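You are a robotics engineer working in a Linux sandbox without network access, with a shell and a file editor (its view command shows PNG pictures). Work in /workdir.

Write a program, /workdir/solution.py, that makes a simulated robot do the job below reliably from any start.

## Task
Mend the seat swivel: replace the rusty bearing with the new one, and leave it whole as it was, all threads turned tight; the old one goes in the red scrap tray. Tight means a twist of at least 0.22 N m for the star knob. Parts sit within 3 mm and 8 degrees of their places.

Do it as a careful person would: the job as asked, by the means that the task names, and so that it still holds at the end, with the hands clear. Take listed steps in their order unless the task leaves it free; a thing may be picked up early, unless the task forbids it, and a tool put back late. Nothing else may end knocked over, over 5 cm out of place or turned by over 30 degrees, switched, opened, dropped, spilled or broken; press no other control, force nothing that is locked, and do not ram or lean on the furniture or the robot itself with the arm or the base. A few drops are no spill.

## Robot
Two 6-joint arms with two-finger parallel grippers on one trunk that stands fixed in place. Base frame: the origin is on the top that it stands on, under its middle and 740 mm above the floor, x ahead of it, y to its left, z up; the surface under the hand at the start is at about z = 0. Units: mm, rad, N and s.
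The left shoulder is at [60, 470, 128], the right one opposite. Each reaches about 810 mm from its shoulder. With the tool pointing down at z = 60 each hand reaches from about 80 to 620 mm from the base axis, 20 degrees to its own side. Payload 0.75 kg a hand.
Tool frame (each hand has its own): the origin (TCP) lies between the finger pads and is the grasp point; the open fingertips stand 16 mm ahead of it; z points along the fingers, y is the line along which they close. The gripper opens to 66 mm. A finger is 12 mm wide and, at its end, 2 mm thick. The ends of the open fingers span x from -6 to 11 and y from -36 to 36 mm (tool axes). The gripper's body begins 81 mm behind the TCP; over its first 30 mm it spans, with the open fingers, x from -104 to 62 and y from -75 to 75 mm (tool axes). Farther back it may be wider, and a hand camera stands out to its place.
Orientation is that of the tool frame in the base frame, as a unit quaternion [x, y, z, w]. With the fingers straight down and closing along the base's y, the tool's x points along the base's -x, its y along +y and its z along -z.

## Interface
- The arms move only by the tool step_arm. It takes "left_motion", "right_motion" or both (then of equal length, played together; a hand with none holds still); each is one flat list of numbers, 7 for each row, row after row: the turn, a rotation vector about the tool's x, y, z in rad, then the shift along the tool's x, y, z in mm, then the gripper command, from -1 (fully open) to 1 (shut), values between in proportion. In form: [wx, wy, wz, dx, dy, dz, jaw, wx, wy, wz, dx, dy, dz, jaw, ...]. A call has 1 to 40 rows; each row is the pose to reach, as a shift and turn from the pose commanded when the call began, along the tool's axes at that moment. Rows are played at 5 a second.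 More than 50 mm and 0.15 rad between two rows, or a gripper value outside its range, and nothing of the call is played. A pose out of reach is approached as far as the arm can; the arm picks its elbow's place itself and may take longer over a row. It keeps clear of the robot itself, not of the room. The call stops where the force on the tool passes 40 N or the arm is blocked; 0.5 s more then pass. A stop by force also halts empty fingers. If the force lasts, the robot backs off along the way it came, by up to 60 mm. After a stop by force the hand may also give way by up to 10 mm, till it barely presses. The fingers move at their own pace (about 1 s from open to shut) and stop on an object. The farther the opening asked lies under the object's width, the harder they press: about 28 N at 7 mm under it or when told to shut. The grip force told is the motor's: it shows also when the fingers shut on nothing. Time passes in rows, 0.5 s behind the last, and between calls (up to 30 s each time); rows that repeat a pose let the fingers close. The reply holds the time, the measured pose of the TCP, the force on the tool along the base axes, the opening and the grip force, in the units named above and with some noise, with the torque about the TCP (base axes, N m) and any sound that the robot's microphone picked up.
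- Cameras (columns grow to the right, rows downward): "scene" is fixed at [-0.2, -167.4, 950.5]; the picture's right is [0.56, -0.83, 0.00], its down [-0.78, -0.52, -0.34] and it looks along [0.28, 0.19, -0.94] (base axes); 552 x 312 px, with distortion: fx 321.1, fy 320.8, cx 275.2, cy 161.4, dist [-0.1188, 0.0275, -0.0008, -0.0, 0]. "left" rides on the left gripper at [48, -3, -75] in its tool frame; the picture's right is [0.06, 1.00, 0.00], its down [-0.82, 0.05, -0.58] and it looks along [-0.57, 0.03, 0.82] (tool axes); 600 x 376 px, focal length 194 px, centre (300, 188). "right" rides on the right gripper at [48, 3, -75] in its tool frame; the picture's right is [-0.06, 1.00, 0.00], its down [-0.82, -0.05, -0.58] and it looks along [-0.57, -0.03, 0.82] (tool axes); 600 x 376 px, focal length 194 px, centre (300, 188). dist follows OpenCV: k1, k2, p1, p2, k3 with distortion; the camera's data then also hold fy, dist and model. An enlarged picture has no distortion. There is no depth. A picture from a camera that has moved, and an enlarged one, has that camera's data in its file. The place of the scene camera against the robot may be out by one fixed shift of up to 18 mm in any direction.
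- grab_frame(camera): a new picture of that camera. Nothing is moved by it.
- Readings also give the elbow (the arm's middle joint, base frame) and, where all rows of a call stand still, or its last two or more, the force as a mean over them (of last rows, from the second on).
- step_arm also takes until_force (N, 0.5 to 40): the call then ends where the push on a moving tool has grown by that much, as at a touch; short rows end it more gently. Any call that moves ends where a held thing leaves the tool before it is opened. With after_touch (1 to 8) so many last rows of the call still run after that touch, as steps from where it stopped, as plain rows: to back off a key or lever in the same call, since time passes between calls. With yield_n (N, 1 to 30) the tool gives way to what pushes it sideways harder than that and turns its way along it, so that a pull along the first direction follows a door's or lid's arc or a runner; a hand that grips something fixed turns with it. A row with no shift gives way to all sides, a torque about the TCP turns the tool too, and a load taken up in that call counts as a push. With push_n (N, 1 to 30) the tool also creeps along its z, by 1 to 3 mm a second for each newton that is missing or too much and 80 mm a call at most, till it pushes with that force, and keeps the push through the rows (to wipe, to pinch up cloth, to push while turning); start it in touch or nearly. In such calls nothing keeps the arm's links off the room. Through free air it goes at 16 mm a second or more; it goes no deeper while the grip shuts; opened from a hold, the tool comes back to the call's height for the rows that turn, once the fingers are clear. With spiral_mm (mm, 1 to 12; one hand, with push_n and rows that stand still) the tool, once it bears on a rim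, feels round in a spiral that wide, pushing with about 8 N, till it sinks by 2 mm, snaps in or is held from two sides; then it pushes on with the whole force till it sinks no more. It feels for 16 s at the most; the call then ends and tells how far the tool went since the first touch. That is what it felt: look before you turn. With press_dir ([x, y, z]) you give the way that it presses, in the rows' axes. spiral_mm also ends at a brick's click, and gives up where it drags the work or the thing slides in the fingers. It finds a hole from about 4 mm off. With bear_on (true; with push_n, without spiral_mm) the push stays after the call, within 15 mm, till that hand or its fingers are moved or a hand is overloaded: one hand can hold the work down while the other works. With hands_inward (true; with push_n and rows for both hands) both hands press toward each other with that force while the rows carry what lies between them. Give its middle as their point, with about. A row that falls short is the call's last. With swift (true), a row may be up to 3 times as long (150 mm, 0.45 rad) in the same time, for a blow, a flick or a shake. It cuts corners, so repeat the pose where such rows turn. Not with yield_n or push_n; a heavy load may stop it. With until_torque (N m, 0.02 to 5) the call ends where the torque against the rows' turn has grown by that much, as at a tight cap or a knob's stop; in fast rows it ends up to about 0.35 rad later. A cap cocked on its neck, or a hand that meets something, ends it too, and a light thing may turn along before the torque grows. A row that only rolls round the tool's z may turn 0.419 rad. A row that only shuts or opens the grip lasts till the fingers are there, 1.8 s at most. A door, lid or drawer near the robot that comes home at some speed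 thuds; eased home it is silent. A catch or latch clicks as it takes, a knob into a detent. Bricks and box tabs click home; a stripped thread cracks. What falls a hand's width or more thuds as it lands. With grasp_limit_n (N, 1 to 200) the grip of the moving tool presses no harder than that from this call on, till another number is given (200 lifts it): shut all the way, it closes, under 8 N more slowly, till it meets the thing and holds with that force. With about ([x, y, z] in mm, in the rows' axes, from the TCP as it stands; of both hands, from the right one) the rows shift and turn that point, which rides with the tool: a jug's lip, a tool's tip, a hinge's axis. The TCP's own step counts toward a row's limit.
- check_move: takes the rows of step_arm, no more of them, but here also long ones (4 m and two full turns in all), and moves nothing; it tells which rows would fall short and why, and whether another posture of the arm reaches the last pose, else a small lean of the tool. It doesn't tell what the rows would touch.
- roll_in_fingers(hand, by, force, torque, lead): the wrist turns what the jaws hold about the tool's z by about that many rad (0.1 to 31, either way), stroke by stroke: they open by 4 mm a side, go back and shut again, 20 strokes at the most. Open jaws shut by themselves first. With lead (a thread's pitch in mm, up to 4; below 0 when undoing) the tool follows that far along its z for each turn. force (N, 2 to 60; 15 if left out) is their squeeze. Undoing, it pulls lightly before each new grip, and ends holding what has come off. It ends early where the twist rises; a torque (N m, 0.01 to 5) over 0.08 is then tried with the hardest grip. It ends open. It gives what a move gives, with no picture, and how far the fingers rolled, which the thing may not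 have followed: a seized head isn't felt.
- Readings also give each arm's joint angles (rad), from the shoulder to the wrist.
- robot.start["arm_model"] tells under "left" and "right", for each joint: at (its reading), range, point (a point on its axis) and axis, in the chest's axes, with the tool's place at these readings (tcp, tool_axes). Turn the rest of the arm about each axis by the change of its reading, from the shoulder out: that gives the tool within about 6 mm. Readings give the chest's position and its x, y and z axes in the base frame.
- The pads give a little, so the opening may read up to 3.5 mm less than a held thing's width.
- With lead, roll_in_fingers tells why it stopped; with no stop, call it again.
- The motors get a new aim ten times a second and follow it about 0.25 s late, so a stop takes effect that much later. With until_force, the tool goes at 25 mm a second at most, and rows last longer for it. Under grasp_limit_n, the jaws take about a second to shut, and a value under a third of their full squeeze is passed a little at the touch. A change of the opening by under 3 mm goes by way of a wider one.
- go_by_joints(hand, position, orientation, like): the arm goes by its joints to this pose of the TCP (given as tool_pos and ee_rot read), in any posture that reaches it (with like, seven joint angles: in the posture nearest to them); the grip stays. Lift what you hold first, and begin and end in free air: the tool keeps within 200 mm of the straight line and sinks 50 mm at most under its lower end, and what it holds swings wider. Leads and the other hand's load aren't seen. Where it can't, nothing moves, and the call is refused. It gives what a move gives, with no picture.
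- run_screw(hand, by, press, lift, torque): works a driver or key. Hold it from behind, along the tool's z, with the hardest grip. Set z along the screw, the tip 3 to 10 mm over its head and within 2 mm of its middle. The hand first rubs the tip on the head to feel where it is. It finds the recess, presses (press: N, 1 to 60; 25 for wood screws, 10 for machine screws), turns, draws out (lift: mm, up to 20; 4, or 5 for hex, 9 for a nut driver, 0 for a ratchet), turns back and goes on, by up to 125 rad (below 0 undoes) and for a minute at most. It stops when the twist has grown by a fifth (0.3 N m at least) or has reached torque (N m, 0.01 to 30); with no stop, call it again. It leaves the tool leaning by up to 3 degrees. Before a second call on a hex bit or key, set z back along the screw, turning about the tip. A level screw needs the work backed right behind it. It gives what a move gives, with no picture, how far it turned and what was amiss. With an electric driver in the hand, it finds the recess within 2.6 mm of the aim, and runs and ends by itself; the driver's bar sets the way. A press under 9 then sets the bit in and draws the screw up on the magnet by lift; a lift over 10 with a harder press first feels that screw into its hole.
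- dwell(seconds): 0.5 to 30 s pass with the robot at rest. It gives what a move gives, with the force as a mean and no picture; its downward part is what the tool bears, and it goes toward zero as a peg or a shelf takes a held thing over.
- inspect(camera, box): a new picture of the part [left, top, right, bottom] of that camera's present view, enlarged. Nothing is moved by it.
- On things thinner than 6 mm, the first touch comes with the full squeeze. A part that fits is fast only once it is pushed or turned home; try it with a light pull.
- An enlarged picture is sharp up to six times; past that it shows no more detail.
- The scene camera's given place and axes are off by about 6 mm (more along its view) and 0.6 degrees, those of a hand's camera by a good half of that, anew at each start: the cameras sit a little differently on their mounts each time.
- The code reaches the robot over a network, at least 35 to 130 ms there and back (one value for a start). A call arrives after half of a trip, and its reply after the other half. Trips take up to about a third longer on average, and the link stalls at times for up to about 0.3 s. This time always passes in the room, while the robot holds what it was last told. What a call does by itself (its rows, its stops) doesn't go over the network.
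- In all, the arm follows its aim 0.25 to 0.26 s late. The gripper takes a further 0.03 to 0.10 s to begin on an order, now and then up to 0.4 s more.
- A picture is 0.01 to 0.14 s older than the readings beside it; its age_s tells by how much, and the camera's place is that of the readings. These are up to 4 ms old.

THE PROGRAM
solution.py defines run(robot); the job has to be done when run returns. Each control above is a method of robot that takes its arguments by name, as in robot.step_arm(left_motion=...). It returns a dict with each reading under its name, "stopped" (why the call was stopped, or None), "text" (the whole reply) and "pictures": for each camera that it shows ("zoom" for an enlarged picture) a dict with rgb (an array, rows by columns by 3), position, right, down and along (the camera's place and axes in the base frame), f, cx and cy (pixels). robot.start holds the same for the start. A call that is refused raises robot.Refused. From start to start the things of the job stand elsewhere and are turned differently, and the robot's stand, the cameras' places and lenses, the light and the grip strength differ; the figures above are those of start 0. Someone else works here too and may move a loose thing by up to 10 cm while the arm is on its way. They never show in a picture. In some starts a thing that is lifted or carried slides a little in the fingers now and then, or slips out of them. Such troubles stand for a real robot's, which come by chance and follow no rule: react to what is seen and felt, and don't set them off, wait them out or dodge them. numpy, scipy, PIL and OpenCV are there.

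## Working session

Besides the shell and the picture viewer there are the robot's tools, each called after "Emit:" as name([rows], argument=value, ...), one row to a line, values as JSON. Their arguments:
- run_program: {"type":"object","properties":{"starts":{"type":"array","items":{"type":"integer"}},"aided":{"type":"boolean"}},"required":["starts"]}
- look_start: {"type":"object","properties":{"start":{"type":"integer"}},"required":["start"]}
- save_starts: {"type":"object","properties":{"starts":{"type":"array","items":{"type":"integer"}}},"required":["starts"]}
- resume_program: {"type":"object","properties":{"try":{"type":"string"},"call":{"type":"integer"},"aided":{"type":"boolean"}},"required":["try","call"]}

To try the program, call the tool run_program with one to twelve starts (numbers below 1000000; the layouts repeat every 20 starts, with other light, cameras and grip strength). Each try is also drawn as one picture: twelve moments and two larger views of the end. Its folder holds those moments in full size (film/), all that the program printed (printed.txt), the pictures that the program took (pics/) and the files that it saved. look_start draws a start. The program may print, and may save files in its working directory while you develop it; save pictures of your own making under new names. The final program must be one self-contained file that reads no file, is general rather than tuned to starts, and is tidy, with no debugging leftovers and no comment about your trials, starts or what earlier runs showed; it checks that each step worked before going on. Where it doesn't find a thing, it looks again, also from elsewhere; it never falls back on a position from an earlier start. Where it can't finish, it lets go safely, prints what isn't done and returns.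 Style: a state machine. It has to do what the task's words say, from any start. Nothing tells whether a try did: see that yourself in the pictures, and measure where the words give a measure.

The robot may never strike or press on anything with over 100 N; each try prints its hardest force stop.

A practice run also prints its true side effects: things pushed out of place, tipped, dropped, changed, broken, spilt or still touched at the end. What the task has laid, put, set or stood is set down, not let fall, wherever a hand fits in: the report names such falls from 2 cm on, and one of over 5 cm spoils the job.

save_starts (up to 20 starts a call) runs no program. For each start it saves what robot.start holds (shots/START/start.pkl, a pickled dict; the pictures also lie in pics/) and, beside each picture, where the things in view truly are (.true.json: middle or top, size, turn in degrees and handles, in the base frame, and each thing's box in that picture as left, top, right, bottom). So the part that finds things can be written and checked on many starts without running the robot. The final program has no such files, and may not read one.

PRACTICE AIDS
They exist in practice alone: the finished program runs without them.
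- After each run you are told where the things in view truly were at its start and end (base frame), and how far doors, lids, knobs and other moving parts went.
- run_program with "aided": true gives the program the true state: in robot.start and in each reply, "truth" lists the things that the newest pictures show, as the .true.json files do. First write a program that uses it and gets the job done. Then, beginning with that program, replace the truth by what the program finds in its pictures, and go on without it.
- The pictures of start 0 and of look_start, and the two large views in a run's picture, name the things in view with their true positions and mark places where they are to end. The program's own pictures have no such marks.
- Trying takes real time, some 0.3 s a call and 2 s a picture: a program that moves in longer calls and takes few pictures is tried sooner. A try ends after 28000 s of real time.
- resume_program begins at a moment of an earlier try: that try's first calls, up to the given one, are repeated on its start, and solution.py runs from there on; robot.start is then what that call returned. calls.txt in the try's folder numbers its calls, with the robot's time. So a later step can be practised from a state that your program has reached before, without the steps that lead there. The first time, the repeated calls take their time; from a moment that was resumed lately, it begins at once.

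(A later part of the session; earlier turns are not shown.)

```bash
cd /workdir && cat src/c_models.py src/e_see.py
```

```text
# ---------------------------------------------------------------- shapes of the things (mm, origin under their axis)

GREENER = np.array([-0.7, 1.0, -0.3])
REDDER = np.array([1.0, -0.6, -0.4])
DARKER = np.full(3, -1 / 3)
SHANK_TOP = 101.0
POST_TOP = 121.0
THREAD_START = 117.7
TRAY_FLOOR = 4.0

PLATE = block([-60, 60], [-75, 75], [1.8, 19.0], 2.6)
PLATE_TOP = block([-58, 58], [-73, 73], [18.9, 19.0])
FOOT = block([-44.9, 44.9], [-44.9, 44.9], [19.0, 25.0], 3.0)
PEDESTAL = drum(22.2, 25, 56)
RIBS = star(np.array([[x, y, z] for x, z in ((20, 25), (43, 25), (20, 50)) for y in (-3, 3)], float), 4)
BOLTS = star(drum(6, 25, 29) + [34, 34, 0], 4)
SHANK = np.r_[drum(7.03, 56, SHANK_TOP - 1), ring(6.03, SHANK_TOP)]
SHANK_END = drum(7.03, SHANK_TOP - 3, SHANK_TOP)
STUD = np.r_[drum(3.95, SHANK_TOP, POST_TOP - 1.5), ring(3.05, POST_TOP)]
TRUNK = ring(55, 0)


def finger_bodies(opening):
    one = np.array([[8.9, 0, 16], [-0.8, 0, 16], [8.9, 2, 16], [-0.8, 2, 16],
                    [19.4, 5.7, -40], [-21.2, 5.7, -40], [19.4, 29.5, -40], [-21.2, 29.5, -40]]) + [0, opening / 2, 0]
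    return [one, one * [1, -1, 1]]


def finger_roots(opening):
    one = block([-24, 17], [6, 75], [-56, -22]) + [0, opening / 2, 0]
    return [one, one * [1, -1, 1]]


def finger_edges(opening):
    return [Edge(body, DARKER, 8, where=lambda points: points[:, 2] > -12) for body in finger_bodies(opening)]


def hand_room(points, opening):
    """About how far (mm) the nearest of some points, given in the tool's frame, keeps from the hand."""
    x, y, height = points[:, 0], np.abs(points[:, 1]), 16.0 - points[:, 2]
    fingers = np.max([-height, y - np.minimum(opening / 2 + 2 + 0.8 * height, 78), x - 9 - 0.25 * height,
                      -1 - 0.4 * height - x], axis=0)
    body = np.max([np.where(x > 20, 70, 92) - height, y - 78, x - 70, -108 - x], axis=0)
    return min(fingers.min(), body.min())


def skin(body):
    """Points all round a convex body, at its top and half way up."""
    corners = cv2.convexHull(body[:, :2].astype(np.float32))[:, 0]
    line = np.concatenate([np.linspace(a, b, int(np.linalg.norm(b - a) / 6) + 1, endpoint=False)
                           for a, b in zip(corners, np.roll(corners, -1, 0))])
    return np.concatenate([np.c_[line, np.full(len(line), z)] for z in (body[:, 2].max(), body[:, 2].mean())])


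STAND_POINTS = np.concatenate([skin(body) for body in [PLATE, FOOT, PEDESTAL, SHANK, STUD] + BOLTS])


class Thing:
    """A loose thing: its shape and colour, and its pose when it was last seen.

    `level` is the height of the outline that it is known by from above, and `period` the turn after which it looks
    the same (0 if it is round). `tints` bounds the logarithms of its red over green and of its green over blue.
    """

    def __init__(self, name, bodies, holes, edges, level, tints, period=0.0):
        self.name, self.bodies, self.holes, self.edges = name, bodies, holes, edges
        self.level, self.tints, self.period = level, np.array(tints), period
        self.points = np.concatenate([skin(body) for body in bodies] + bodies)
        self.radius = np.linalg.norm(self.points[:, :2], axis=1).max()
        self.height = self.points[:, 2].max()
        self.frame = None

    def plan(self, yaw, cell):
        """Its shape from above, as a mask with rows along x."""
        half = int(self.radius / cell) + 4
        out = np.zeros((2 * half + 1, 2 * half + 1), np.uint8)
        for shapes, value in ((self.bodies, 255), (self.holes, 0)):
            for shape in shapes:
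                corners = np.round(16 * ((shape @ rot_z(yaw).T)[:, 1::-1] / cell + half)).astype(np.int32)
                cv2.fillConvexPoly(out, cv2.convexHull(corners), value, cv2.LINE_AA, 4)
        return out.astype(np.float32)

    def has_colour(self, colours):
        colours = np.maximum(colours, 4.0)
        tint = np.log(colours[..., :2] / colours[..., 1:])
        return ((tint > self.tints[:, 0]) & (tint < self.tints[:, 1])).all(-1)


class Part(Thing):
    """A part of the swivel. It belongs on the post at the height `seat`, and is a close fit from the height `entry` down.

    The fingers pinch it `pinch` above its underside, where it is `width` wide, leaning by one of `leans` to gain
    reach; `load` is about its weight (kg).
    """

    def __init__(self, *shape, seat, entry, pinch, width, load, leans=(0.14, 0.25, 0.36), **more):
        super().__init__(*shape, **more)
        self.seat, self.entry, self.pinch, self.width, self.load, self.leans = seat, entry, pinch, width, load, leans


def make_disc(name, radius, height, bore, tints, **more):
    body, hole = drum(radius, 0, height), ring(bore, height)
    edges = [Edge(ring(radius, height, 96), None, 4), Edge(hole, None, 4), Edge(body, None, 4, side=-1)]
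    return Part(name, [body], [hole], edges, height, tints, width=2 * radius, **more)


def make_bearing(name, tints):
    return make_disc(name, 26, 16, 7.6, tints, seat=56.0, entry=SHANK_TOP, pinch=10.0, load=0.3)


def make_collar():
    return make_disc("brass collar", 15, 9, 4.53, ((-0.05, 0.6), (0.25, 3.0)),
                     seat=SHANK_TOP, entry=POST_TOP, pinch=7.8, load=0.05)


def make_spider():
    hub, bore = drum(20, 0, 28), ring(7.57, 28)
    arms = star(block([10, 85], [-10.95, 10.95], [2, 11.93], 0.5), 4, np.pi / 4)
    holes = star(ring(3.57, 11.93, 24, (73, 0)), 4, np.pi / 4)
    edges = [Edge(ring(20, 28, 96), None, 3), Edge(bore, None, 3)] + [Edge(line, None, 4, [hub]) for line in arms + holes]
    return Part("spider", [hub] + arms, [bore] + holes, edges, 12.0, ((0.06, 0.5), (-0.15, 0.35)), period=np.pi / 2,
                seat=72.0, entry=SHANK_TOP, pinch=20.0, width=40.0, load=0.4)


def make_knob():
    quarter = np.linspace(0, np.pi / 2, 4)
    lobe = []
    for z, way in ((13.97, -1), (22.52, 1)):
        for slope in quarter:
            inset, height = 1.53 * (1 - np.cos(slope)), z + way * 1.53 * np.sin(slope)
            lobe += [[16.84 + (3.8 - inset) * np.cos(turn), 1.19 + (3.8 - inset) * np.sin(turn), height] for turn in quarter]
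            lobe.append([0.0, 6.08 - inset, height])
    bodies = star(np.r_[lobe, np.multiply(lobe, [1, -1, 1])], 5) + [drum(8.8, 0, 15)]
    edges = [Edge(body, None, 5, [other for other in bodies if other is not body]) for body in bodies]
    return Part("star knob", bodies, [], edges, 20.0, ((-0.35, 0.15), (-0.4, 0.15)), period=2 * np.pi / 5,
                seat=109.5, entry=POST_TOP, pinch=13.0, width=39.0, load=0.05, leans=(0.0,))


def make_tray():
    body = block([-65, 65], [-55, 55], [0, 30], 3.0)
    return Thing("scrap tray", [body], [], [Edge(body, REDDER, 12)], 25.0, ((0.5, 3.0), (-0.4, 0.36)), period=np.pi)


def stand_edges(on_post):
    """The outlines of the stand, less what the bodies on its post hide."""
    above = [PEDESTAL, SHANK, STUD] + RIBS + BOLTS + on_post
    top = max(body[:, 2].max() for body in on_post + [PEDESTAL])
    edges = [Edge(PLATE, GREENER, 5, above + [FOOT], pure=True), Edge(FOOT, -GREENER, 5, above, within=PLATE_TOP)]
    if top < SHANK_TOP - 10:
        edges.append(Edge(SHANK, None, 5, [STUD], where=lambda points: points[:, 2] > top + 5))
    if top < POST_TOP - 5:
        edges.append(Edge(STUD, None, 5, where=lambda points: points[:, 2] > max(top, SHANK_TOP) + 4))
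    return edges


# ---------------------------------------------------------------- finding things

TABLE = np.array([[40.0, -480.0], [590.0, 480.0]])
CELL = 1.5


def blobs(mask, least):
    count, labels, stats, _ = cv2.connectedComponentsWithStats(mask.astype(np.uint8))
    return [labels == k for k in np.argsort(-stats[:, 4]) if k and stats[k, 4] >= least]


def on_plane(picture, pixels, z):
    """Where the rays through the pixels meet the level plane at that height."""
    rays = picture.rays(pixels) @ picture.camera[:3, :3].T
    eye = picture.camera[:3, 3]
    return eye + rays * (z - eye[2]) / np.minimum(rays[..., 2:], -0.05)


def find_stand(picture):
    """The stand's pose in the camera's frame, searched for in the whole picture."""
    green = cv2.GaussianBlur((picture.rgb * picture.white) @ GREENER.astype(np.float32), (0, 0), 1) > 9
    joined = cv2.morphologyEx(green.astype(np.uint8), cv2.MORPH_CLOSE, np.ones((25, 25), np.uint8))
    blind = picture.mask(picture.hand, 4)
    edges = stand_edges([drum(26, 56, 133)])
    best = Fit(np.eye(4))
    for region in blobs(joined, 200)[:5]:
        spots = on_plane(picture, np.argwhere(region & green)[:, ::-1], 15.0)
        middle = (np.percentile(spots, 2, axis=0) + np.percentile(spots, 98, axis=0)) / 2
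        if not (150 < middle[0] < 520 and abs(middle[1]) < 330):
            continue
        for yaw in np.arange(-6, 6) * np.pi / 12:
            guess = inv(picture.camera) @ pose(rot_z(yaw), (middle[0], middle[1], 0.0))
            steps = grid(0, 0, [-0.09, 0, 0.09], span(36, 4), span(36, 4), [-15, 0, 15])
            fit = locate(picture, edges, guess, [0.06, 0.06, 0.3, 60, 60, 25], steps, blind, 2.5, keep=1, spacing=3)
            if fit.found > best.found and fit.share > 0.45:
                best = fit
    return best


def from_above(picture, z):
    """The table as a map with rows along x, true for what lies at the height z, and which cells of it were seen."""
    xs, ys = np.meshgrid(*[np.arange(low, high, CELL) for low, high in TABLE.T], indexing="ij")
    points = apply(inv(picture.camera), np.stack([xs, ys, np.full(xs.shape, z)], -1))
    pixels = picture.project(points)
    seen = picture.inside(pixels) & (points[..., 2] > 20) & ~picture.covered(pixels, picture.mask(picture.hand, 4))
    return picture.sample(pixels) * picture.white, seen


def grain(image, contrast):
    """The direction of the edges in each cell, as a vector at twice their angle that is as long as they are clear."""
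    soft = cv2.GaussianBlur(np.atleast_3d(image).astype(np.float32), (0, 0), 0.7)
    down, along = (np.atleast_3d(slope) for slope in np.gradient(soft, axis=(0, 1)))
    strength = (down ** 2 + along ** 2).mean(2) + contrast ** 2
    return np.dstack([(down ** 2 - along ** 2).mean(2) / strength, (2 * down * along).mean(2) / strength])


def candidates(picture, thing, most=3):
    """The likeliest poses of a thing that lies on the table, by its shape from above and its colour."""
    image, seen = from_above(picture, thing.level)
    edges = cv2.GaussianBlur(grain(image, 2.5) * seen[..., None], (0, 0), 0.5 + thing.radius / 50)
    coloured = (thing.has_colour(image) & seen).astype(np.float32)
    yaws = np.arange(0.0, thing.period, 8.0 / thing.radius) if thing.period else [0.0]
    scores = []
    for yaw in yaws:
        plan = thing.plan(yaw, CELL)
        outline = grain(plan, 60.0)
        agreed = sum(cv2.filter2D(edges[..., k], -1, outline[..., k], borderType=cv2.BORDER_CONSTANT) for k in (0, 1))
        cover = cv2.filter2D(coloured, -1, plan / plan.sum(), borderType=cv2.BORDER_CONSTANT)
        scores.append(agreed / np.linalg.norm(outline, axis=2).sum() * np.clip(2 * cover, 0, 1))
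    best, turn = np.max(scores, 0), np.argmax(scores, 0)
    found = []
    while len(found) < most and best.max() > 0.2:
        cell = np.unravel_index(best.argmax(), best.shape)
        found.append(pose(rot_z(yaws[turn[cell]]), (*(TABLE[0] + CELL * np.array(cell)), 0.0)))
        cv2.circle(best, (int(cell[1]), int(cell[0])), int(thing.radius / CELL), 0.0, -1)
    return found


def match(picture, thing, guess, reach, turn=0.1, tilt=0.015, hidden_by=()):
    """The thing's true pose if the picture shows it within `reach` mm and `turn` rad of the guess, or else None."""
    frame = inv(picture.camera) @ guess
    blind = picture.mask(picture.hand + [apply(inv(picture.camera), body) for body in hidden_by], 3)
    distance = max(np.linalg.norm(frame[:3, 3]), 50.0)
    step = max(3.5 * distance / picture.f, reach / 9)
    blur = step * picture.f / distance
    turn_step = 1.5 * step / thing.radius
    steps = grid(0, 0, span(turn_step, turn_step) if thing.period else 0, span(reach, step), span(reach, step),
                 span(reach, 0.8 * distance * turn_step))
    steps[:, 3:] = steps[:, 3:] * [1, 1, 0] + steps[:, 5:] * unit(inv(frame)[:3, 3])
    doubt = [tilt, tilt, 0.3 if thing.period else 1e-4] + [reach + 2] * 3
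    turns = span(turn, 3 * turn_step) if thing.period and turn > 1.5 * turn_step else [0.0]
    fit = max((locate(picture, thing.edges, frame @ pose(rot_z(angle)), doubt, steps, blind, blur, keep=2)
               for angle in turns), key=Fit.merit)
    shown = picture.mask([apply(fit.frame, body) for body in thing.bodies]) > blind
    colour = np.median(picture.rgb[shown], axis=0) * picture.white if shown.any() else np.ones(3)  # dev
    show(thing.name, picture, fit, 'tint', np.log(np.maximum(colour[:2], 4) / np.maximum(colour[1:], 4)), 'off', (inv(frame) @ fit.frame)[:3, 3], np.degrees(rotvec(inv(frame) @ fit.frame)))  # dev
    if fit.share > 0.66 and fit.found > 25 and thing.has_colour(picture.rgb[shown] * picture.white).sum() > 0.3 * shown.sum():
        return picture.camera @ fit.frame
    return None


def match_stand(picture, guess, on_post):
    """The fit of the stand near its guessed pose, or None."""
    frame, blind = inv(picture.camera) @ guess, picture.mask(picture.hand, 5)
    for reach, turn, blur in ((6, 0.0, 3.0), (24, 0.06, 6.0)):
        steps = grid(0, 0, span(turn, 0.03), span(reach, blur / 2), span(reach, blur / 2), span(reach, 8))
        fit = locate(picture, stand_edges(on_post), frame, [0.03] * 3 + [2 * reach] * 3, steps, blind, blur)
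        show("stand", picture, fit)  # dev
        if fit.share > 0.7 and fit.found > 50:
            return fit
    return None
```

```bash
cd /workdir && cat src/d_arm.py
```

```text
# ---------------------------------------------------------------- the arms

class Trouble(Exception):
    """A step did not work out."""


class Chain:
    """The kinematics of one arm, in the base frame."""

    def __init__(self, model, chest):
        self.used = [k for k, axis in enumerate(model["axis"]) if np.linalg.norm(axis) > 0.5]
        self.zero = np.array(model["at"], float)[self.used]
        self.limits = np.array(model["range"], float)[self.used]
        self.points = np.array(model["point"], float)[self.used] + chest
        self.axes = unit(np.array(model["axis"], float)[self.used])
        self.tool = pose(Rotation.from_matrix(np.array(model["tool_axes"]).T).as_matrix(), np.add(model["tcp"], chest))
        self.shoulder = self.points[1]
        self.bones = np.linalg.norm(self.points[2] - self.points[1]) + np.linalg.norm(self.points[4] - self.points[2])
        self.hand = np.linalg.norm(self.tool[:3, 3] - self.points[4])

    def forward(self, joints):
        """The tool's pose, how each joint turns and shifts it, and where the joints are."""
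        frame, axes, points = np.eye(4), [], []
        for axis, point, turn in zip(self.axes, self.points, Rotation.from_rotvec(
                self.axes * (joints - self.zero)[:, None]).as_matrix()):
            axes.append(frame[:3, :3] @ axis)
            points.append(apply(frame, point))
            frame = frame @ pose(turn, point - turn @ point)
        tool = frame @ self.tool
        axes, points = np.array(axes), np.array(points)
        return tool, np.c_[axes, np.cross(axes, tool[:3, 3] - points)].T, points

    def inverse(self, target, joints):
        """Joint angles for a pose, found from the given ones."""
        scale = np.repeat([200.0, 1.0], 3)
        for _ in range(40):
            tool, slopes, _ = self.forward(joints)
            miss = difference(target, tool) * scale
            if np.linalg.norm(miss) < 0.01:
                break
            slopes = slopes * scale[:, None]
            step = np.linalg.solve(slopes.T @ slopes + 10.0 * np.eye(6), slopes.T @ miss)
            joints = joints + step * min(1.0, 0.4 / np.abs(step).max())
            joints = np.clip(joints, self.limits[:, 0] + 0.05, self.limits[:, 1] - 0.05)
            joints[2] = max(joints[2], 0.3)
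        return joints

    def slack(self, target):
        """How much farther (mm) the arm could stretch than it must for this pose."""
        return self.bones - np.linalg.norm(target[:3, 3] - self.hand * target[:3, 2] - self.shoulder)


def difference(frame, other):
    """The turn and shift, along the base's axes, that take `other` to `frame`."""
    return np.r_[rotvec(frame[:3, :3] @ other[:3, :3].T), frame[:3, 3] - other[:3, 3]]


def displaced(frame, step):
    return pose(rot(step[:3]) @ frame[:3, :3], frame[:3, 3] + step[3:])


class ReadingError:
    """How far the tool truly is from where the motors tell, learnt from sightings of the stand.

    It is a Gaussian process: joint offsets and sag explain the bulk, a part that fades with distance the rest.
    The stand may slide a little whenever it is handled, so each such time begins a new epoch.
    """

    def __init__(self, chain):
        self.chain = chain
        self.epoch = 0.0
        self.sightings, self.errors, self.noises = [], [], []
        self.gram = self.weights = None

    def describe(self, joints, load):
        tool, slopes, points = self.chain.forward(joints)
        levers = np.cross(tool[:3, 3] - points, UP)
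        sag = slopes * (slopes[:3].T * levers).sum(1) / 500.0
        swivel = np.r_[UP, np.cross(UP, tool[:3, 3] - [350.0, 0.0, 0.0])]
        slide = np.c_[swivel * 0.01, np.eye(6)[:, 3:5]]
        mount = block_diag(tool[:3, :3] * 0.005, tool[:3, :3] * 0.3)
        causes = np.c_[slopes * [0.02, 0.02, 0.03, 0.05, 0.05, 0.05], sag * 0.015, sag * 0.02 * load, mount,
                       swivel * 0.04, np.eye(6)[:, 3:] * 12.0]
        return causes, slide, np.r_[tool[:3, 3] / 120.0, tool[:3, :3].ravel() / 1.2], self.epoch

    @staticmethod
    def kernel(these, those):
        (causes, slides, places, epochs), (causes2, slides2, places2, epochs2) = zip(*these), zip(*those)
        gap = np.square(np.array(places)[:, None] - np.array(places2)[None]).sum(2)
        rest = np.kron(np.exp(-0.5 * gap), np.diag(np.repeat([0.004, 1.2], 3) ** 2))
        drift = np.kron(np.minimum.outer(epochs, epochs2), np.ones((6, 6)))
        return np.concatenate(causes) @ np.concatenate(causes2).T + rest + drift * (
            np.concatenate(slides) @ np.concatenate(slides2).T)

    def learn(self, joints, load, error, noise):
        self.sightings.append(self.describe(joints, load))
        self.errors.append(error)
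        self.noises.append(noise + np.diag(np.repeat([0.0008, 0.12], 3) ** 2))
        self.gram = self.kernel(self.sightings, self.sightings) + block_diag(*self.noises)
        self.weights = np.linalg.solve(self.gram, np.concatenate(self.errors))

    def predict(self, joints, load):
        if self.weights is None:
            return np.zeros(6)
        return self.kernel([self.describe(joints, load)], self.sightings) @ self.weights

    def doubt(self, joints, load):
        """How uncertain (mm) the tool's place is, sideways."""
        here = [self.describe(joints, load)]
        known = self.kernel(here, self.sightings)
        return np.sqrt(np.diag(self.kernel(here, here) - known @ np.linalg.solve(self.gram, known.T))[3:5].sum())


def lifted(frame, height):
    return shift(z=height) @ frame


class Arm:
    """One arm with its gripper and camera. Poses given to it and told by it are true ones, not readings."""

    def __init__(self, robot, side):
        self.robot, self.side, self.sign = robot, side, 1 if side == "left" else -1
        self.chain = Chain(robot.start["arm_model"][side], np.array(robot.start["chest position"], float))
        self.error = ReadingError(self.chain)
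        self.note(robot.start)
        self.command = self.read
        self.jaw = -1.0
        self.load, self.carried = 0.0, []
        self.parked = False
        self.view = Picture(robot.start["pictures"][side])
        self.mount = inv(self.read) @ self.view.read
        self.white = table_white(self.view)

    def note(self, reply):
        side = self.side
        self.read = pose(Rotation.from_quat(reply[side + "_ee_rot"]).as_matrix(), reply[side + "_tool_pos"])
        self.joints = np.array(reply[side + "_joint angles"], float)[self.chain.used]
        self.force = np.array(reply[side + "_contact_force"], float)
        self.torque = np.array(reply[side + "_wrist_torque"], float)
        self.opening = float(reply[side + "_grip_width"])

    @property
    def tool(self):
        return displaced(self.read, self.error.predict(self.joints, self.load))

    @property
    def push(self):
        """The upward force on the tool, as the elbow alone feels it: the shoulder's friction would drown it."""
        slopes = self.chain.forward(self.joints)[1][:, 2]
        return slopes @ np.r_[1000 * self.torque, self.force] / slopes[5]

    @property
    def rolled(self):
        """How far the wrist is rolled clockwise from the middle of its range."""
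        return self.joints[5] * np.sign(self.chain.axes[5] @ self.chain.tool[:3, 2])

    @property
    def twist(self):
        """The torque against a clockwise roll."""
        return -self.torque @ self.read[:3, 2]

    def hang(self):
        """How far the fingertips, or what they carry, reach below the TCP."""
        return max([16.0] + [-(body @ self.tool[2, :3]).min() for body in self.carried])

    def heading(self, place):
        """The direction from the shoulder to a place."""
        out = np.asarray(place, float) - self.chain.shoulder
        return np.arctan2(out[1], out[0])

    def pointing(self, place, turn=0.0, lean=0.0, back=(0.0, 0.0, 0.0)):
        """The tool's pose with its point `back` at the place: fingers down, turned, then leaning outward."""
        rotation = rot_z(self.heading(place) + turn) @ rot([0, -lean, 0]) @ DOWN
        return pose(rotation, place - rotation @ back)

    def reading_for(self, target):
        """What the motors will tell when the tool is truly at the target."""
        reading, joints = displaced(target, -self.error.predict(self.joints, self.load)), self.joints
        for _ in range(2):
            joints = self.chain.inverse(reading, joints)
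            reading = displaced(target, -self.error.predict(joints, self.load))
        return reading

    def slack(self, target):
        return self.chain.slack(displaced(target, -self.error.predict(self.joints, self.load)))

    def toward(self, target, gain=1.0):
        """The command that takes the tool on to the target, keeping what has been made up for the joints' lag."""
        return displaced(self.command, gain * difference(self.reading_for(target), self.read))

    def play(self, commands, **options):
        """Play poses as rows; True if the torque asked for in the options has ended them."""
        rows = []
        for command in commands:
            relative = inv(self.command) @ command
            rows += [*rotvec(relative), *relative[:3, 3], self.jaw]
        reply = self.robot.step_arm(**{self.side + "_motion": [float(value) for value in rows]}, **options)
        self.note(reply)
        self.parked = False
        self.command = self.read if reply["stopped"] or "out of reach" in reply["text"] else commands[-1]
        if reply["stopped"] and not ("until_torque" in options and "torque" in reply["stopped"]):
            raise Trouble("the arm was stopped")
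        return bool(reply["stopped"])

    def glide(self, command, pace=30.0):
        """Send the command along a straight line, easing in and out."""
        origin, way = self.command, difference(command, self.command)
        count = max(np.linalg.norm(way[3:]) / pace, np.linalg.norm(way[:3]) / 0.125)
        if count <= 2:
            shares = np.arange(1, max(int(np.ceil(count)), 1) + 1)
        else:
            shares = np.cumsum(np.r_[0.5, np.ones(int(np.ceil(count)) - 1), 0.5])
        commands = [displaced(origin, way * share / shares[-1]) for share in shares] + [command]
        for first in range(0, len(commands), 20):
            self.play(commands[first:first + 20])

    def go(self, target, pace=30.0):
        self.glide(self.reading_for(target), pace)

    def rise(self, z, pace=12.0):
        """Go straight up until the TCP is at this height."""
        for _ in range(3):
            if self.tool[2, 3] < z - 2:
                self.glide(self.toward(lifted(self.tool, z - self.tool[2, 3] + 2)), pace)

    def settle(self, target, across=0.6, height=2.0, lift=10.0, tries=8):
        """Come down on the target again and again, making up the miss, so that friction always acts the same way."""
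        tolerance = np.array([0.014, 0.014, 0.03, across, across, height])
        for attempt in range(tries):
            goal = self.toward(target, 0.8 if attempt else 1.0)
            if np.abs(difference(goal, self.command) / np.repeat([0.07, 15.0], 3)).max() > 1:
                self.glide(lifted(goal, lift), 12.0)
            self.play([lifted(goal, lift * share) for share in (1, 1, 0.6, 0.3, 0.1, 0, 0)])
            miss = np.abs(difference(target, self.tool)) / tolerance
            if miss.max() < 1 + 0.08 * attempt:
                break
        say('settle', attempt + 1, np.degrees(difference(self.tool, target)[:3]), difference(self.tool, target)[3:], 'push', round(self.push, 1))  # dev
        if miss.max() > 5:
            raise Trouble("the hand does not get to its place")

    def lower(self, line, expected, lowest, steer_to=-np.inf):
        """Go down along the vertical through the pose `line` till the tool bears on something; True if it does.

        Heights are the TCP's. The steps are short near the heights `expected`. Below `steer_to` the tool is no
        longer steered, but left to follow what guides it.
        """
        heights, forces = [self.tool[2, 3]], [self.force[2]]
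        while heights[-1] > lowest and len(heights) < 40:
            tool, z = self.tool, heights[-1]
            step = np.clip(min(z - height - 3 if z > height - 5 else np.inf for height in expected), 3.0, 8.0)
            aim = lifted(line, z - line[2, 3]) if z > steer_to else tool
            self.glide(self.toward(lifted(displaced(tool, 0.6 * difference(aim, tool)), -step)), 4.0)
            heights.append(self.tool[2, 3])
            forces.append(self.force[2])
            pressing = forces[-1] - np.clip(np.percentile(forces, 30), -1.0, 3.5)
            say('  lower', round(self.tool[2, 3] - expected[-1], 1), (self.tool - line)[:2, 3], 'push', round(self.push, 1), round(pressing, 1), self.force)  # dev
            if pressing > 9 or pressing > 3.5 and len(heights) > 2 and heights[-3] - heights[-1] < 1.2:
                return True
        return False

    def ease(self):
        """Take the push off what the tool bears on."""
        self.glide(lifted(self.command, 4.0))
        say('  eased', round(self.push, 1), self.force, round(self.tool[2, 3], 1))  # dev

    def roll(self, angle, step=0.4, sink=0.0, **options):
        """Turn the wrist about the tool's axis, sinking along it on the way; True if a torque has ended that."""
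        count = max(int(np.ceil(abs(angle) / step)), 1)
        origin = self.command
        commands = [origin @ pose(rot_z(angle * share), (0, 0, sink * share)) for share in np.arange(1, count + 1) / count]
        most = min(int(2.9 / step), 40)
        return any(self.play(commands[first:first + most], **options) for first in range(0, count, most))

    def set_jaw(self, opening):
        jaw = float(np.clip(1.0 - opening / 33.0, -1.0, 1.0))
        if jaw != self.jaw:
            self.jaw = jaw
            self.play([self.command] * 2)

    def look(self, points=None, margin=12):
        """A picture, enlarged around the given points if there are any. It knows the camera's true pose."""
        if points is None:
            data = self.robot.grab_frame(camera=self.side)["pictures"][self.side]
        else:
            pixels = self.view.project(apply(inv(self.tool @ self.mount), points))
            size = np.array([self.view.width, self.view.height], float)
            low, high = np.clip(pixels.min(0) - margin, 0, size), np.clip(pixels.max(0) + margin, 0, size)
            half = size / 2 * np.clip(((high - low) / size).max(), 0.2, 1.0)
            middle = np.clip((low + high) / 2, half, size - half)
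            box = [int(round(value)) for value in (*(middle - half), *(middle + half))]
            data = self.robot.inspect(camera=self.side, box=box)["pictures"]["zoom"]
        return self.adopt(Picture(data))

    def adopt(self, picture):
        picture.white = self.white
        picture.camera = self.tool @ self.mount
        bodies = finger_bodies(self.opening) + finger_roots(self.opening) + self.carried
        picture.hand = [apply(inv(self.mount), body) for body in bodies]
        return picture

    def calibrate(self):
        """Find how the camera sits on the hand, from where it sees the open fingertips."""
        tips = np.concatenate(finger_bodies(self.opening))
        picture = self.look(apply(self.tool, tips[tips[:, 2] > 0]), 40)
        steps = grid(0, 0, 0, span(13, 1), span(11, 1), span(14, 2))
        fit = locate(picture, finger_edges(self.opening), inv(self.mount), [0.003] * 3 + [8] * 3, steps, blur=3.5, spacing=3)
        show('fingers', picture, fit, inv(fit.frame)[:3, 3] - self.mount[:3, 3])  # dev
        if fit.share > 0.7:
            self.mount = inv(fit.frame)
        return fit.share > 0.7

    def learn(self, fit, stand, trust=0.15):
        """Take in a sighting of the stand."""
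        tool = stand @ inv(fit.frame) @ inv(self.mount)
        lever = np.block([[np.eye(3), np.zeros((3, 3))], [np.cross(np.eye(3), tool[:3, 3] - stand[:3, 3]).T, np.eye(3)]])
        slopes = lever @ block_diag(stand[:3, :3], stand[:3, :3])
        before = self.tool  # dev
        self.error.learn(self.joints, self.load, difference(tool, self.read), trust * slopes @ fit.covariance @ slopes.T)
        say('sight', self.side, 'innov', np.degrees(difference(tool, before)[:3]), difference(tool, before)[3:], 'left', difference(tool, self.tool)[3:], 'J6', round(self.rolled, 2))  # dev


def table_white(picture):
    """Gains that make the table, which fills most of the upper part of the picture, a neutral light grey."""
    colours = picture.rgb[:picture.height // 3:2, picture.width // 5:-picture.width // 5:2].reshape(-1, 3)
    light = colours[(colours.min(1) > np.percentile(colours.min(1), 35))]
    return (180.0 / np.median(light, axis=0)).astype(np.float32)
```

```bash
cd /workdir && sed -n 1,310p src/f_job.py
```

```text
# ---------------------------------------------------------------- the job

SAG = 22.0
ROLL = 2.8
PITCH = 1.25
TIGHT = 0.34
MOST_SETBACKS = 14
LOOKOUTS = ((250, 170), (200, 20), (340, 260), (150, 200))


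def level(frame):
    return pose(rot_z(yaw_of(frame)), frame[:3, 3])


def apart(frame, other):
    return np.linalg.norm(frame[:2, 3] - other[:2, 3])


def grip_pose(arm, part, frame, turn, lean):
    """The tool's pose for pinching a part that lies at `frame`."""
    return arm.pointing(frame[:3, 3] + part.pinch * UP, turn, lean, (2.5 if lean else 0.0, 0.0, 10.0))


def open_for(part):
    return min(part.width + (27.0 if part.width > 35 else 14.0), 66.0)


class Job:
    """The state machine. Each state is a method that does one step, checks it and returns the next state."""

    def __init__(self, robot):
        self.arms = [Arm(robot, side) for side in ("left", "right")]
        self.old = make_bearing("rusty bearing", ((0.38, 0.9), (0.3, 0.9)))
        self.new = make_bearing("new bearing", ((-0.2, 0.17), (-0.2, 0.25)))
        self.spider, self.collar, self.knob, self.tray = make_spider(), make_collar(), make_knob(), make_tray()
        self.stack = [self.old, self.spider, self.collar, self.knob]
        self.wanted = [self.new] + self.stack[1:]
        self.stand = self.spider_yaw = None
        self.scrapped = self.tight = self.askew = False
        self.arm = self.part = self.grip = self.held = self.bound = self.goal = None
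        self.setbacks = self.fumbles = self.strokes = 0

    # ---- what is where

    def seat(self, part, yaw=0.0):
        return self.stand @ pose(rot_z(yaw), (0.0, 0.0, part.seat))

    def on_table(self):
        return [thing for thing in self.wanted + [self.old, self.tray] if thing.frame is not None and thing not in self.stack]

    def obstacles(self, but):
        things = [apply(thing.frame, thing.points) for thing in self.on_table() + self.stack if thing is not but]
        return np.concatenate(things + [apply(self.stand, STAND_POINTS)])

    def left_to_do(self):
        return (["the rusty bearing is not in the scrap tray"] * (not self.scrapped)
                + [f"the {part.name} is not on the post" for part in self.wanted if part not in self.stack]
                + ["the star knob is not tight"] * (not self.tight))

    # ---- looking

    def sight(self, arm):
        """Correct the arm's readings by a picture of the stand; False if it doesn't show where it was."""
        bodies = [apply(inv(self.stand) @ part.frame, body) for part in self.stack for body in part.bodies]
        fit = match_stand(arm.look(apply(self.stand, np.r_[PLATE, STUD]), 16), self.stand, bodies)
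        if fit is None:
            return False
        surprise = apart(self.stand @ inv(fit.frame) @ inv(arm.mount), arm.tool)
        if surprise > 3 * arm.error.doubt(arm.joints, arm.load) + 2.5:
            say('SURPRISE', surprise, arm.error.doubt(arm.joints, arm.load))  # dev
            self.jog_stand(surprise)
        arm.learn(fit, self.stand)
        return True

    def relocate_stand(self, arm):
        """Search for the stand anew."""
        for x, y in LOOKOUTS:
            self.travel(arm, arm.pointing(np.array([x, arm.sign * y, 260.0]), lean=0.14))
            picture = arm.look()
            fit = find_stand(picture)
            if fit.found:
                seen = picture.camera @ fit.frame
                moved = pose(rot_z(yaw_of(self.stand) + wrap(yaw_of(seen) - yaw_of(self.stand), np.pi)), seen[:3, 3] * [1, 1, 0])
                for part in self.stack:
                    part.frame = moved @ inv(self.stand) @ part.frame
                self.stand = moved
                self.jog_stand(8.0)
                return
        raise Trouble("the stand is not to be seen")

    def jog_stand(self, distance):
        """Allow for the stand having slid by about that much."""
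        for arm in self.arms:
            arm.error.epoch += distance ** 2

    def check(self, arm, thing, guess, reach, turn=0.12):
        """Look closely for a thing at rest near the guessed pose, and note where it is."""
        above = self.stack[self.stack.index(thing) + 1:] if thing in self.stack else []
        hiding = [apply(part.frame, body) for part in above for body in part.bodies]
        if thing in self.stack and thing is not self.knob:
            hiding += [apply(self.stand, STUD)] + [apply(self.stand, SHANK_END)] * (thing is not self.collar)
        around = np.concatenate([apply(guess, thing.points) + step for step in reach * np.r_[np.eye(3), -np.eye(3)]])
        frame = match(arm.look(around, 4), thing, guess, reach, turn, hidden_by=hiding)
        if frame is not None:
            thing.frame = level(frame)
        return frame is not None

    def spot(self, arm, thing):
        """Look for a thing on the table from where the arm is: first where it last was, then all over the picture."""
        if thing.frame is not None and self.check(arm, thing, thing.frame, 12):
            return True
        for guess in candidates(arm.look(), thing):
            if thing.frame is not None and thing.period:
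                guess = guess @ pose(rot_z(thing.period * round(wrap(yaw_of(thing.frame) - yaw_of(guess)) / thing.period)))
            if apart(guess, self.stand) > 45 and self.check(arm, thing, guess, 12, 0.2):
                return True
        return False

    def seek(self, thing):
        """Look for a thing on the table, from more and more places."""
        if any(self.spot(arm, thing) for arm in self.arms):
            return
        nearer = thing.frame is not None and thing.frame[1, 3] < 0
        for x, y in LOOKOUTS:
            for arm in self.arms[::-1] if nearer else self.arms:
                self.travel(arm, arm.pointing(np.array([x, arm.sign * y, 200.0]), lean=0.14))
                if self.spot(arm, thing):
                    return
        raise Trouble(f"the {thing.name} is not to be seen")

    def check_load(self):
        """See how the part lies in the fingers."""
        arm, part = self.arm, self.part
        if not self.gripping():
            raise Trouble(f"the {part.name} is no longer in the fingers")
        arm.carried = []
        guess = arm.tool @ self.held
        frame = match(arm.look(apply(guess, part.points), 30), part, guess, 5, tilt=0.08)
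        if frame is None:
            raise Trouble(f"the {part.name} has shifted in the fingers")
        self.held = inv(arm.tool) @ frame
        arm.carried = [apply(self.held, body) for body in part.bodies]

    def gripping(self):
        return -5.0 < self.arm.opening - self.part.width < 3.0

    # ---- moving about

    def clear_height(self, arm):
        """The TCP's height at which the hand and its load pass over the stand."""
        top = max([POST_TOP] + [part.frame[2, 3] + part.height for part in self.stack])
        return top + 9.0 + arm.hang()

    def travel(self, arm, target):
        """Go up, across and down to the target, with the other arm out of the way."""
        for other in self.arms:
            if other is not arm and not other.parked:
                self.park(other)
        self.cross(arm, target)

    def cross(self, arm, target):
        line = np.linspace(arm.tool[:2, 3], target[:2, 3], 20)
        near = np.linalg.norm(line - self.stand[:2, 3], axis=1).min() < 160
        height = self.clear_height(arm) if near else 60.0 + arm.hang()
        if apart(arm.tool, target) > 12:
            arm.rise(height)
            if abs(arm.rolled) > 1.5:
                arm.roll(-arm.rolled)
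            over = lifted(target, max(height + SAG - target[2, 3], 0.0))
            while arm.slack(over) < 8 and over[2, 3] > max(height, target[2, 3]) + 4:
                over = lifted(over, -4.0)
            arm.go(over)
        arm.go(target, 16.0)

    def park(self, arm):
        self.cross(arm, arm.pointing(np.array([220.0, arm.sign * 310.0, 240.0])))
        arm.parked = True

    def view_post(self, arm):
        """Bring the camera over the post, a little on the near side of it."""
        out = unit((self.stand[:3, 3] - arm.chain.shoulder) * [1, 1, 0])
        self.travel(arm, arm.pointing(self.stand[:3, 3] - 45 * out + 185 * UP, lean=0.1))

    def let_go(self):
        arm, part = self.arm, self.part
        part.frame = level(arm.tool @ self.held)
        arm.set_jaw(open_for(part))
        self.held, arm.carried, arm.load = None, [], 0.0

    # ---- planning

    def strain(self, arm, tool, obstacles):
        """How awkward a pose is for the arm; from 100 on it is short of reach or of room."""
        out = apart(tool, self.stand)
        slack = min(arm.slack(tool), arm.slack(lifted(tool, (POST_TOP + 32 if out < 160 else 90) - tool[2, 3])))
        room = hand_room(apply(inv(tool), obstacles), open_for(self.part)) if out > 20 else np.inf
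        turn = wrap(yaw_of(tool) + np.pi - arm.heading(tool[:3, 3]))
        cramped = 220 - np.linalg.norm((tool[:3, 3] - arm.chain.shoulder)[:2])
        return (4 * abs(turn) + 0.8 * max(45 - slack, 0) + 3 * max(14 - room, 0) + 0.5 * max(cramped, 0)
                + 100 * (slack < 2 or room < 1))

    def free_spots(self, arm):
        """Places on the table where the part can wait, the handiest first."""
        part = self.part
        spots = np.array([(x, y) for x in range(120, 341, 20) for y in range(-320, 321, 20)], float)
        others = np.concatenate([self.obstacles(part)[:, :2], TRUNK[:, :2]])
        gaps = np.array([np.linalg.norm(others - spot, axis=1).min() for spot in spots]) - part.radius
        out = np.linalg.norm(spots - self.stand[:2, 3], axis=1)
        reach = np.linalg.norm(spots - arm.chain.shoulder[:2], axis=1)
        cost = out + 0.4 * reach + 6 * np.maximum(45 - gaps, 0) + 3 * np.maximum(185 - out, 0)
        return [spots[k] for k in np.argsort(cost) if gaps[k] > 12 and spots[k, 0] > part.radius + 60][:12]

    def aim(self, arm, held):
        """The least strain with which the part, held like this, gets to where it is bound, and its pose there."""
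        part = self.part
        obstacles = self.obstacles(part)
        if self.bound == "post" and part is self.spider:
            goals = [(20.0 * (k > 0), self.seat(part, self.spider_yaw + k * np.pi / 2)) for k in range(4)]
        else:
            places = ([self.seat(part)[:3, 3]] if self.bound == "post" else
                      [(*self.tray.frame[:2, 3], TRAY_FLOOR)] if self.bound == "tray" else
                      [(*spot, 0.0) for spot in self.free_spots(arm)])
            yaw = yaw_of(inv(held)) + np.pi
            goals = [(2.0 * rank, pose(rot_z(arm.heading(place) + turn - yaw), place))
                     for rank, place in enumerate(places) for turn in (0.0, -0.5, 0.5, -1.0, 1.0)]
        return min(((cost + self.strain(arm, goal @ inv(held), obstacles), goal) for cost, goal in goals),
                   key=lambda option: option[0], default=(np.inf, None))

    def plan(self):
        """Choose the arm and its grip for the part, to suit both where it is and where it is bound."""
        part, options = self.part, []
        obstacles = self.obstacles(part)
        for arm in self.arms:
            turns = span(1.5, 0.5)
            if part.period:
                turns = wrap(yaw_of(part.frame) - arm.heading(part.frame[:3, 3]), part.period) + part.period * span(1, 1)
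            for lean in part.leans:
                for turn in turns:
                    tool = grip_pose(arm, part, part.frame, turn, lean)
                    strain = 40 * lean + self.strain(arm, tool, obstacles) - 0.02 * arm.slack(tool)
                    if strain < 100:
                        if self.bound != "table":
                            strain += self.aim(arm, inv(tool) @ part.frame)[0]
                        options.append((strain + 2 * (arm is not self.arm), arm, inv(part.frame) @ tool))
        strain, self.arm, self.grip = min(options, key=lambda option: option[0], default=(np.inf, self.arm, None))
        say('plan', part.name, self.bound, 'strain', round(strain, 1), self.arm and self.arm.side, self.grip is not None and np.degrees(self.grip[:2, 2]))  # dev
        return strain < 100

    # ---- states

    def survey(self):
        """Find the stand with both hand cameras; it is the mark that all places are reckoned from."""
        views = []
        for arm in self.arms:
            for x, y in LOOKOUTS:
                if arm.calibrate():
                    picture = arm.look()
                    fit = find_stand(picture)
                    show('find stand', picture, fit)  # dev
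                    if fit.found:
                        break
                arm.go(arm.pointing(np.array([x, arm.sign * max(y, 130.0), 290.0])))
            else:
                raise Trouble("the stand is not to be seen")
            seen = picture.camera @ fit.frame
            upright = rot_z(yaw_of(seen)) @ seen[:3, :3].T
            views.append((fit, arm.read[:3, 3] + upright @ (seen - arm.read)[:3, 3], yaw_of(seen)))
        fits, places, yaws = zip(*views)
        self.stand = pose(rot_z(yaws[0] + wrap(yaws[1] - yaws[0], np.pi) / 2), np.mean(places, 0) * [1, 1, 0])
        for arm, fit, yaw in zip(self.arms, fits, yaws):
            arm.learn(fit, self.stand @ pose(rot_z(np.pi * round(wrap(yaw - yaw_of(self.stand)) / np.pi))), 1.0)
        for part in self.stack:
            part.frame = self.seat(part)
        say('stand', self.stand[:3, 3], np.degrees(yaw_of(self.stand)))  # dev
        return self.find_things

    def find_things(self):
        """Find the tray and the new bearing, and see how the spider is turned."""
        self.seek(self.tray)
        self.seek(self.new)
        self.arm = max(self.arms, key=lambda arm: arm.slack(pose(DOWN, self.stand[:3, 3] + 150 * UP)))
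        self.view_post(self.arm)
        if not self.check(self.arm, self.spider, self.spider.frame, 14, np.pi / 4):
            raise Trouble("the spider is not to be seen")
        self.spider_yaw = yaw_of(inv(self.stand) @ self.spider.frame)
        self.spider.frame = self.seat(self.spider, self.spider_yaw)
        self.sight(self.arm)
        return self.choose

    def choose(self):
        """Work out the next move from what is on the post."""
        if self.spider_yaw is None:
            return self.find_things
        if self.askew or self.stack != self.wanted[:len(self.stack)]:
            self.part, self.bound = self.stack[-1], "tray" if self.stack[-1] is self.old else "table"
        elif not self.scrapped:
            self.part, self.bound = self.old, "tray"
        elif self.stack != self.wanted:
            self.part, self.bound = self.wanted[len(self.stack)], "post"
        elif not self.tight:
            self.part, self.bound = self.knob, "post"
        else:
            return self.review
        if not self.plan():
            self.bound = "table"
            if not self.plan():
                raise Trouble(f"no hand can get at the {self.part.name}")
        return self.approach
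```

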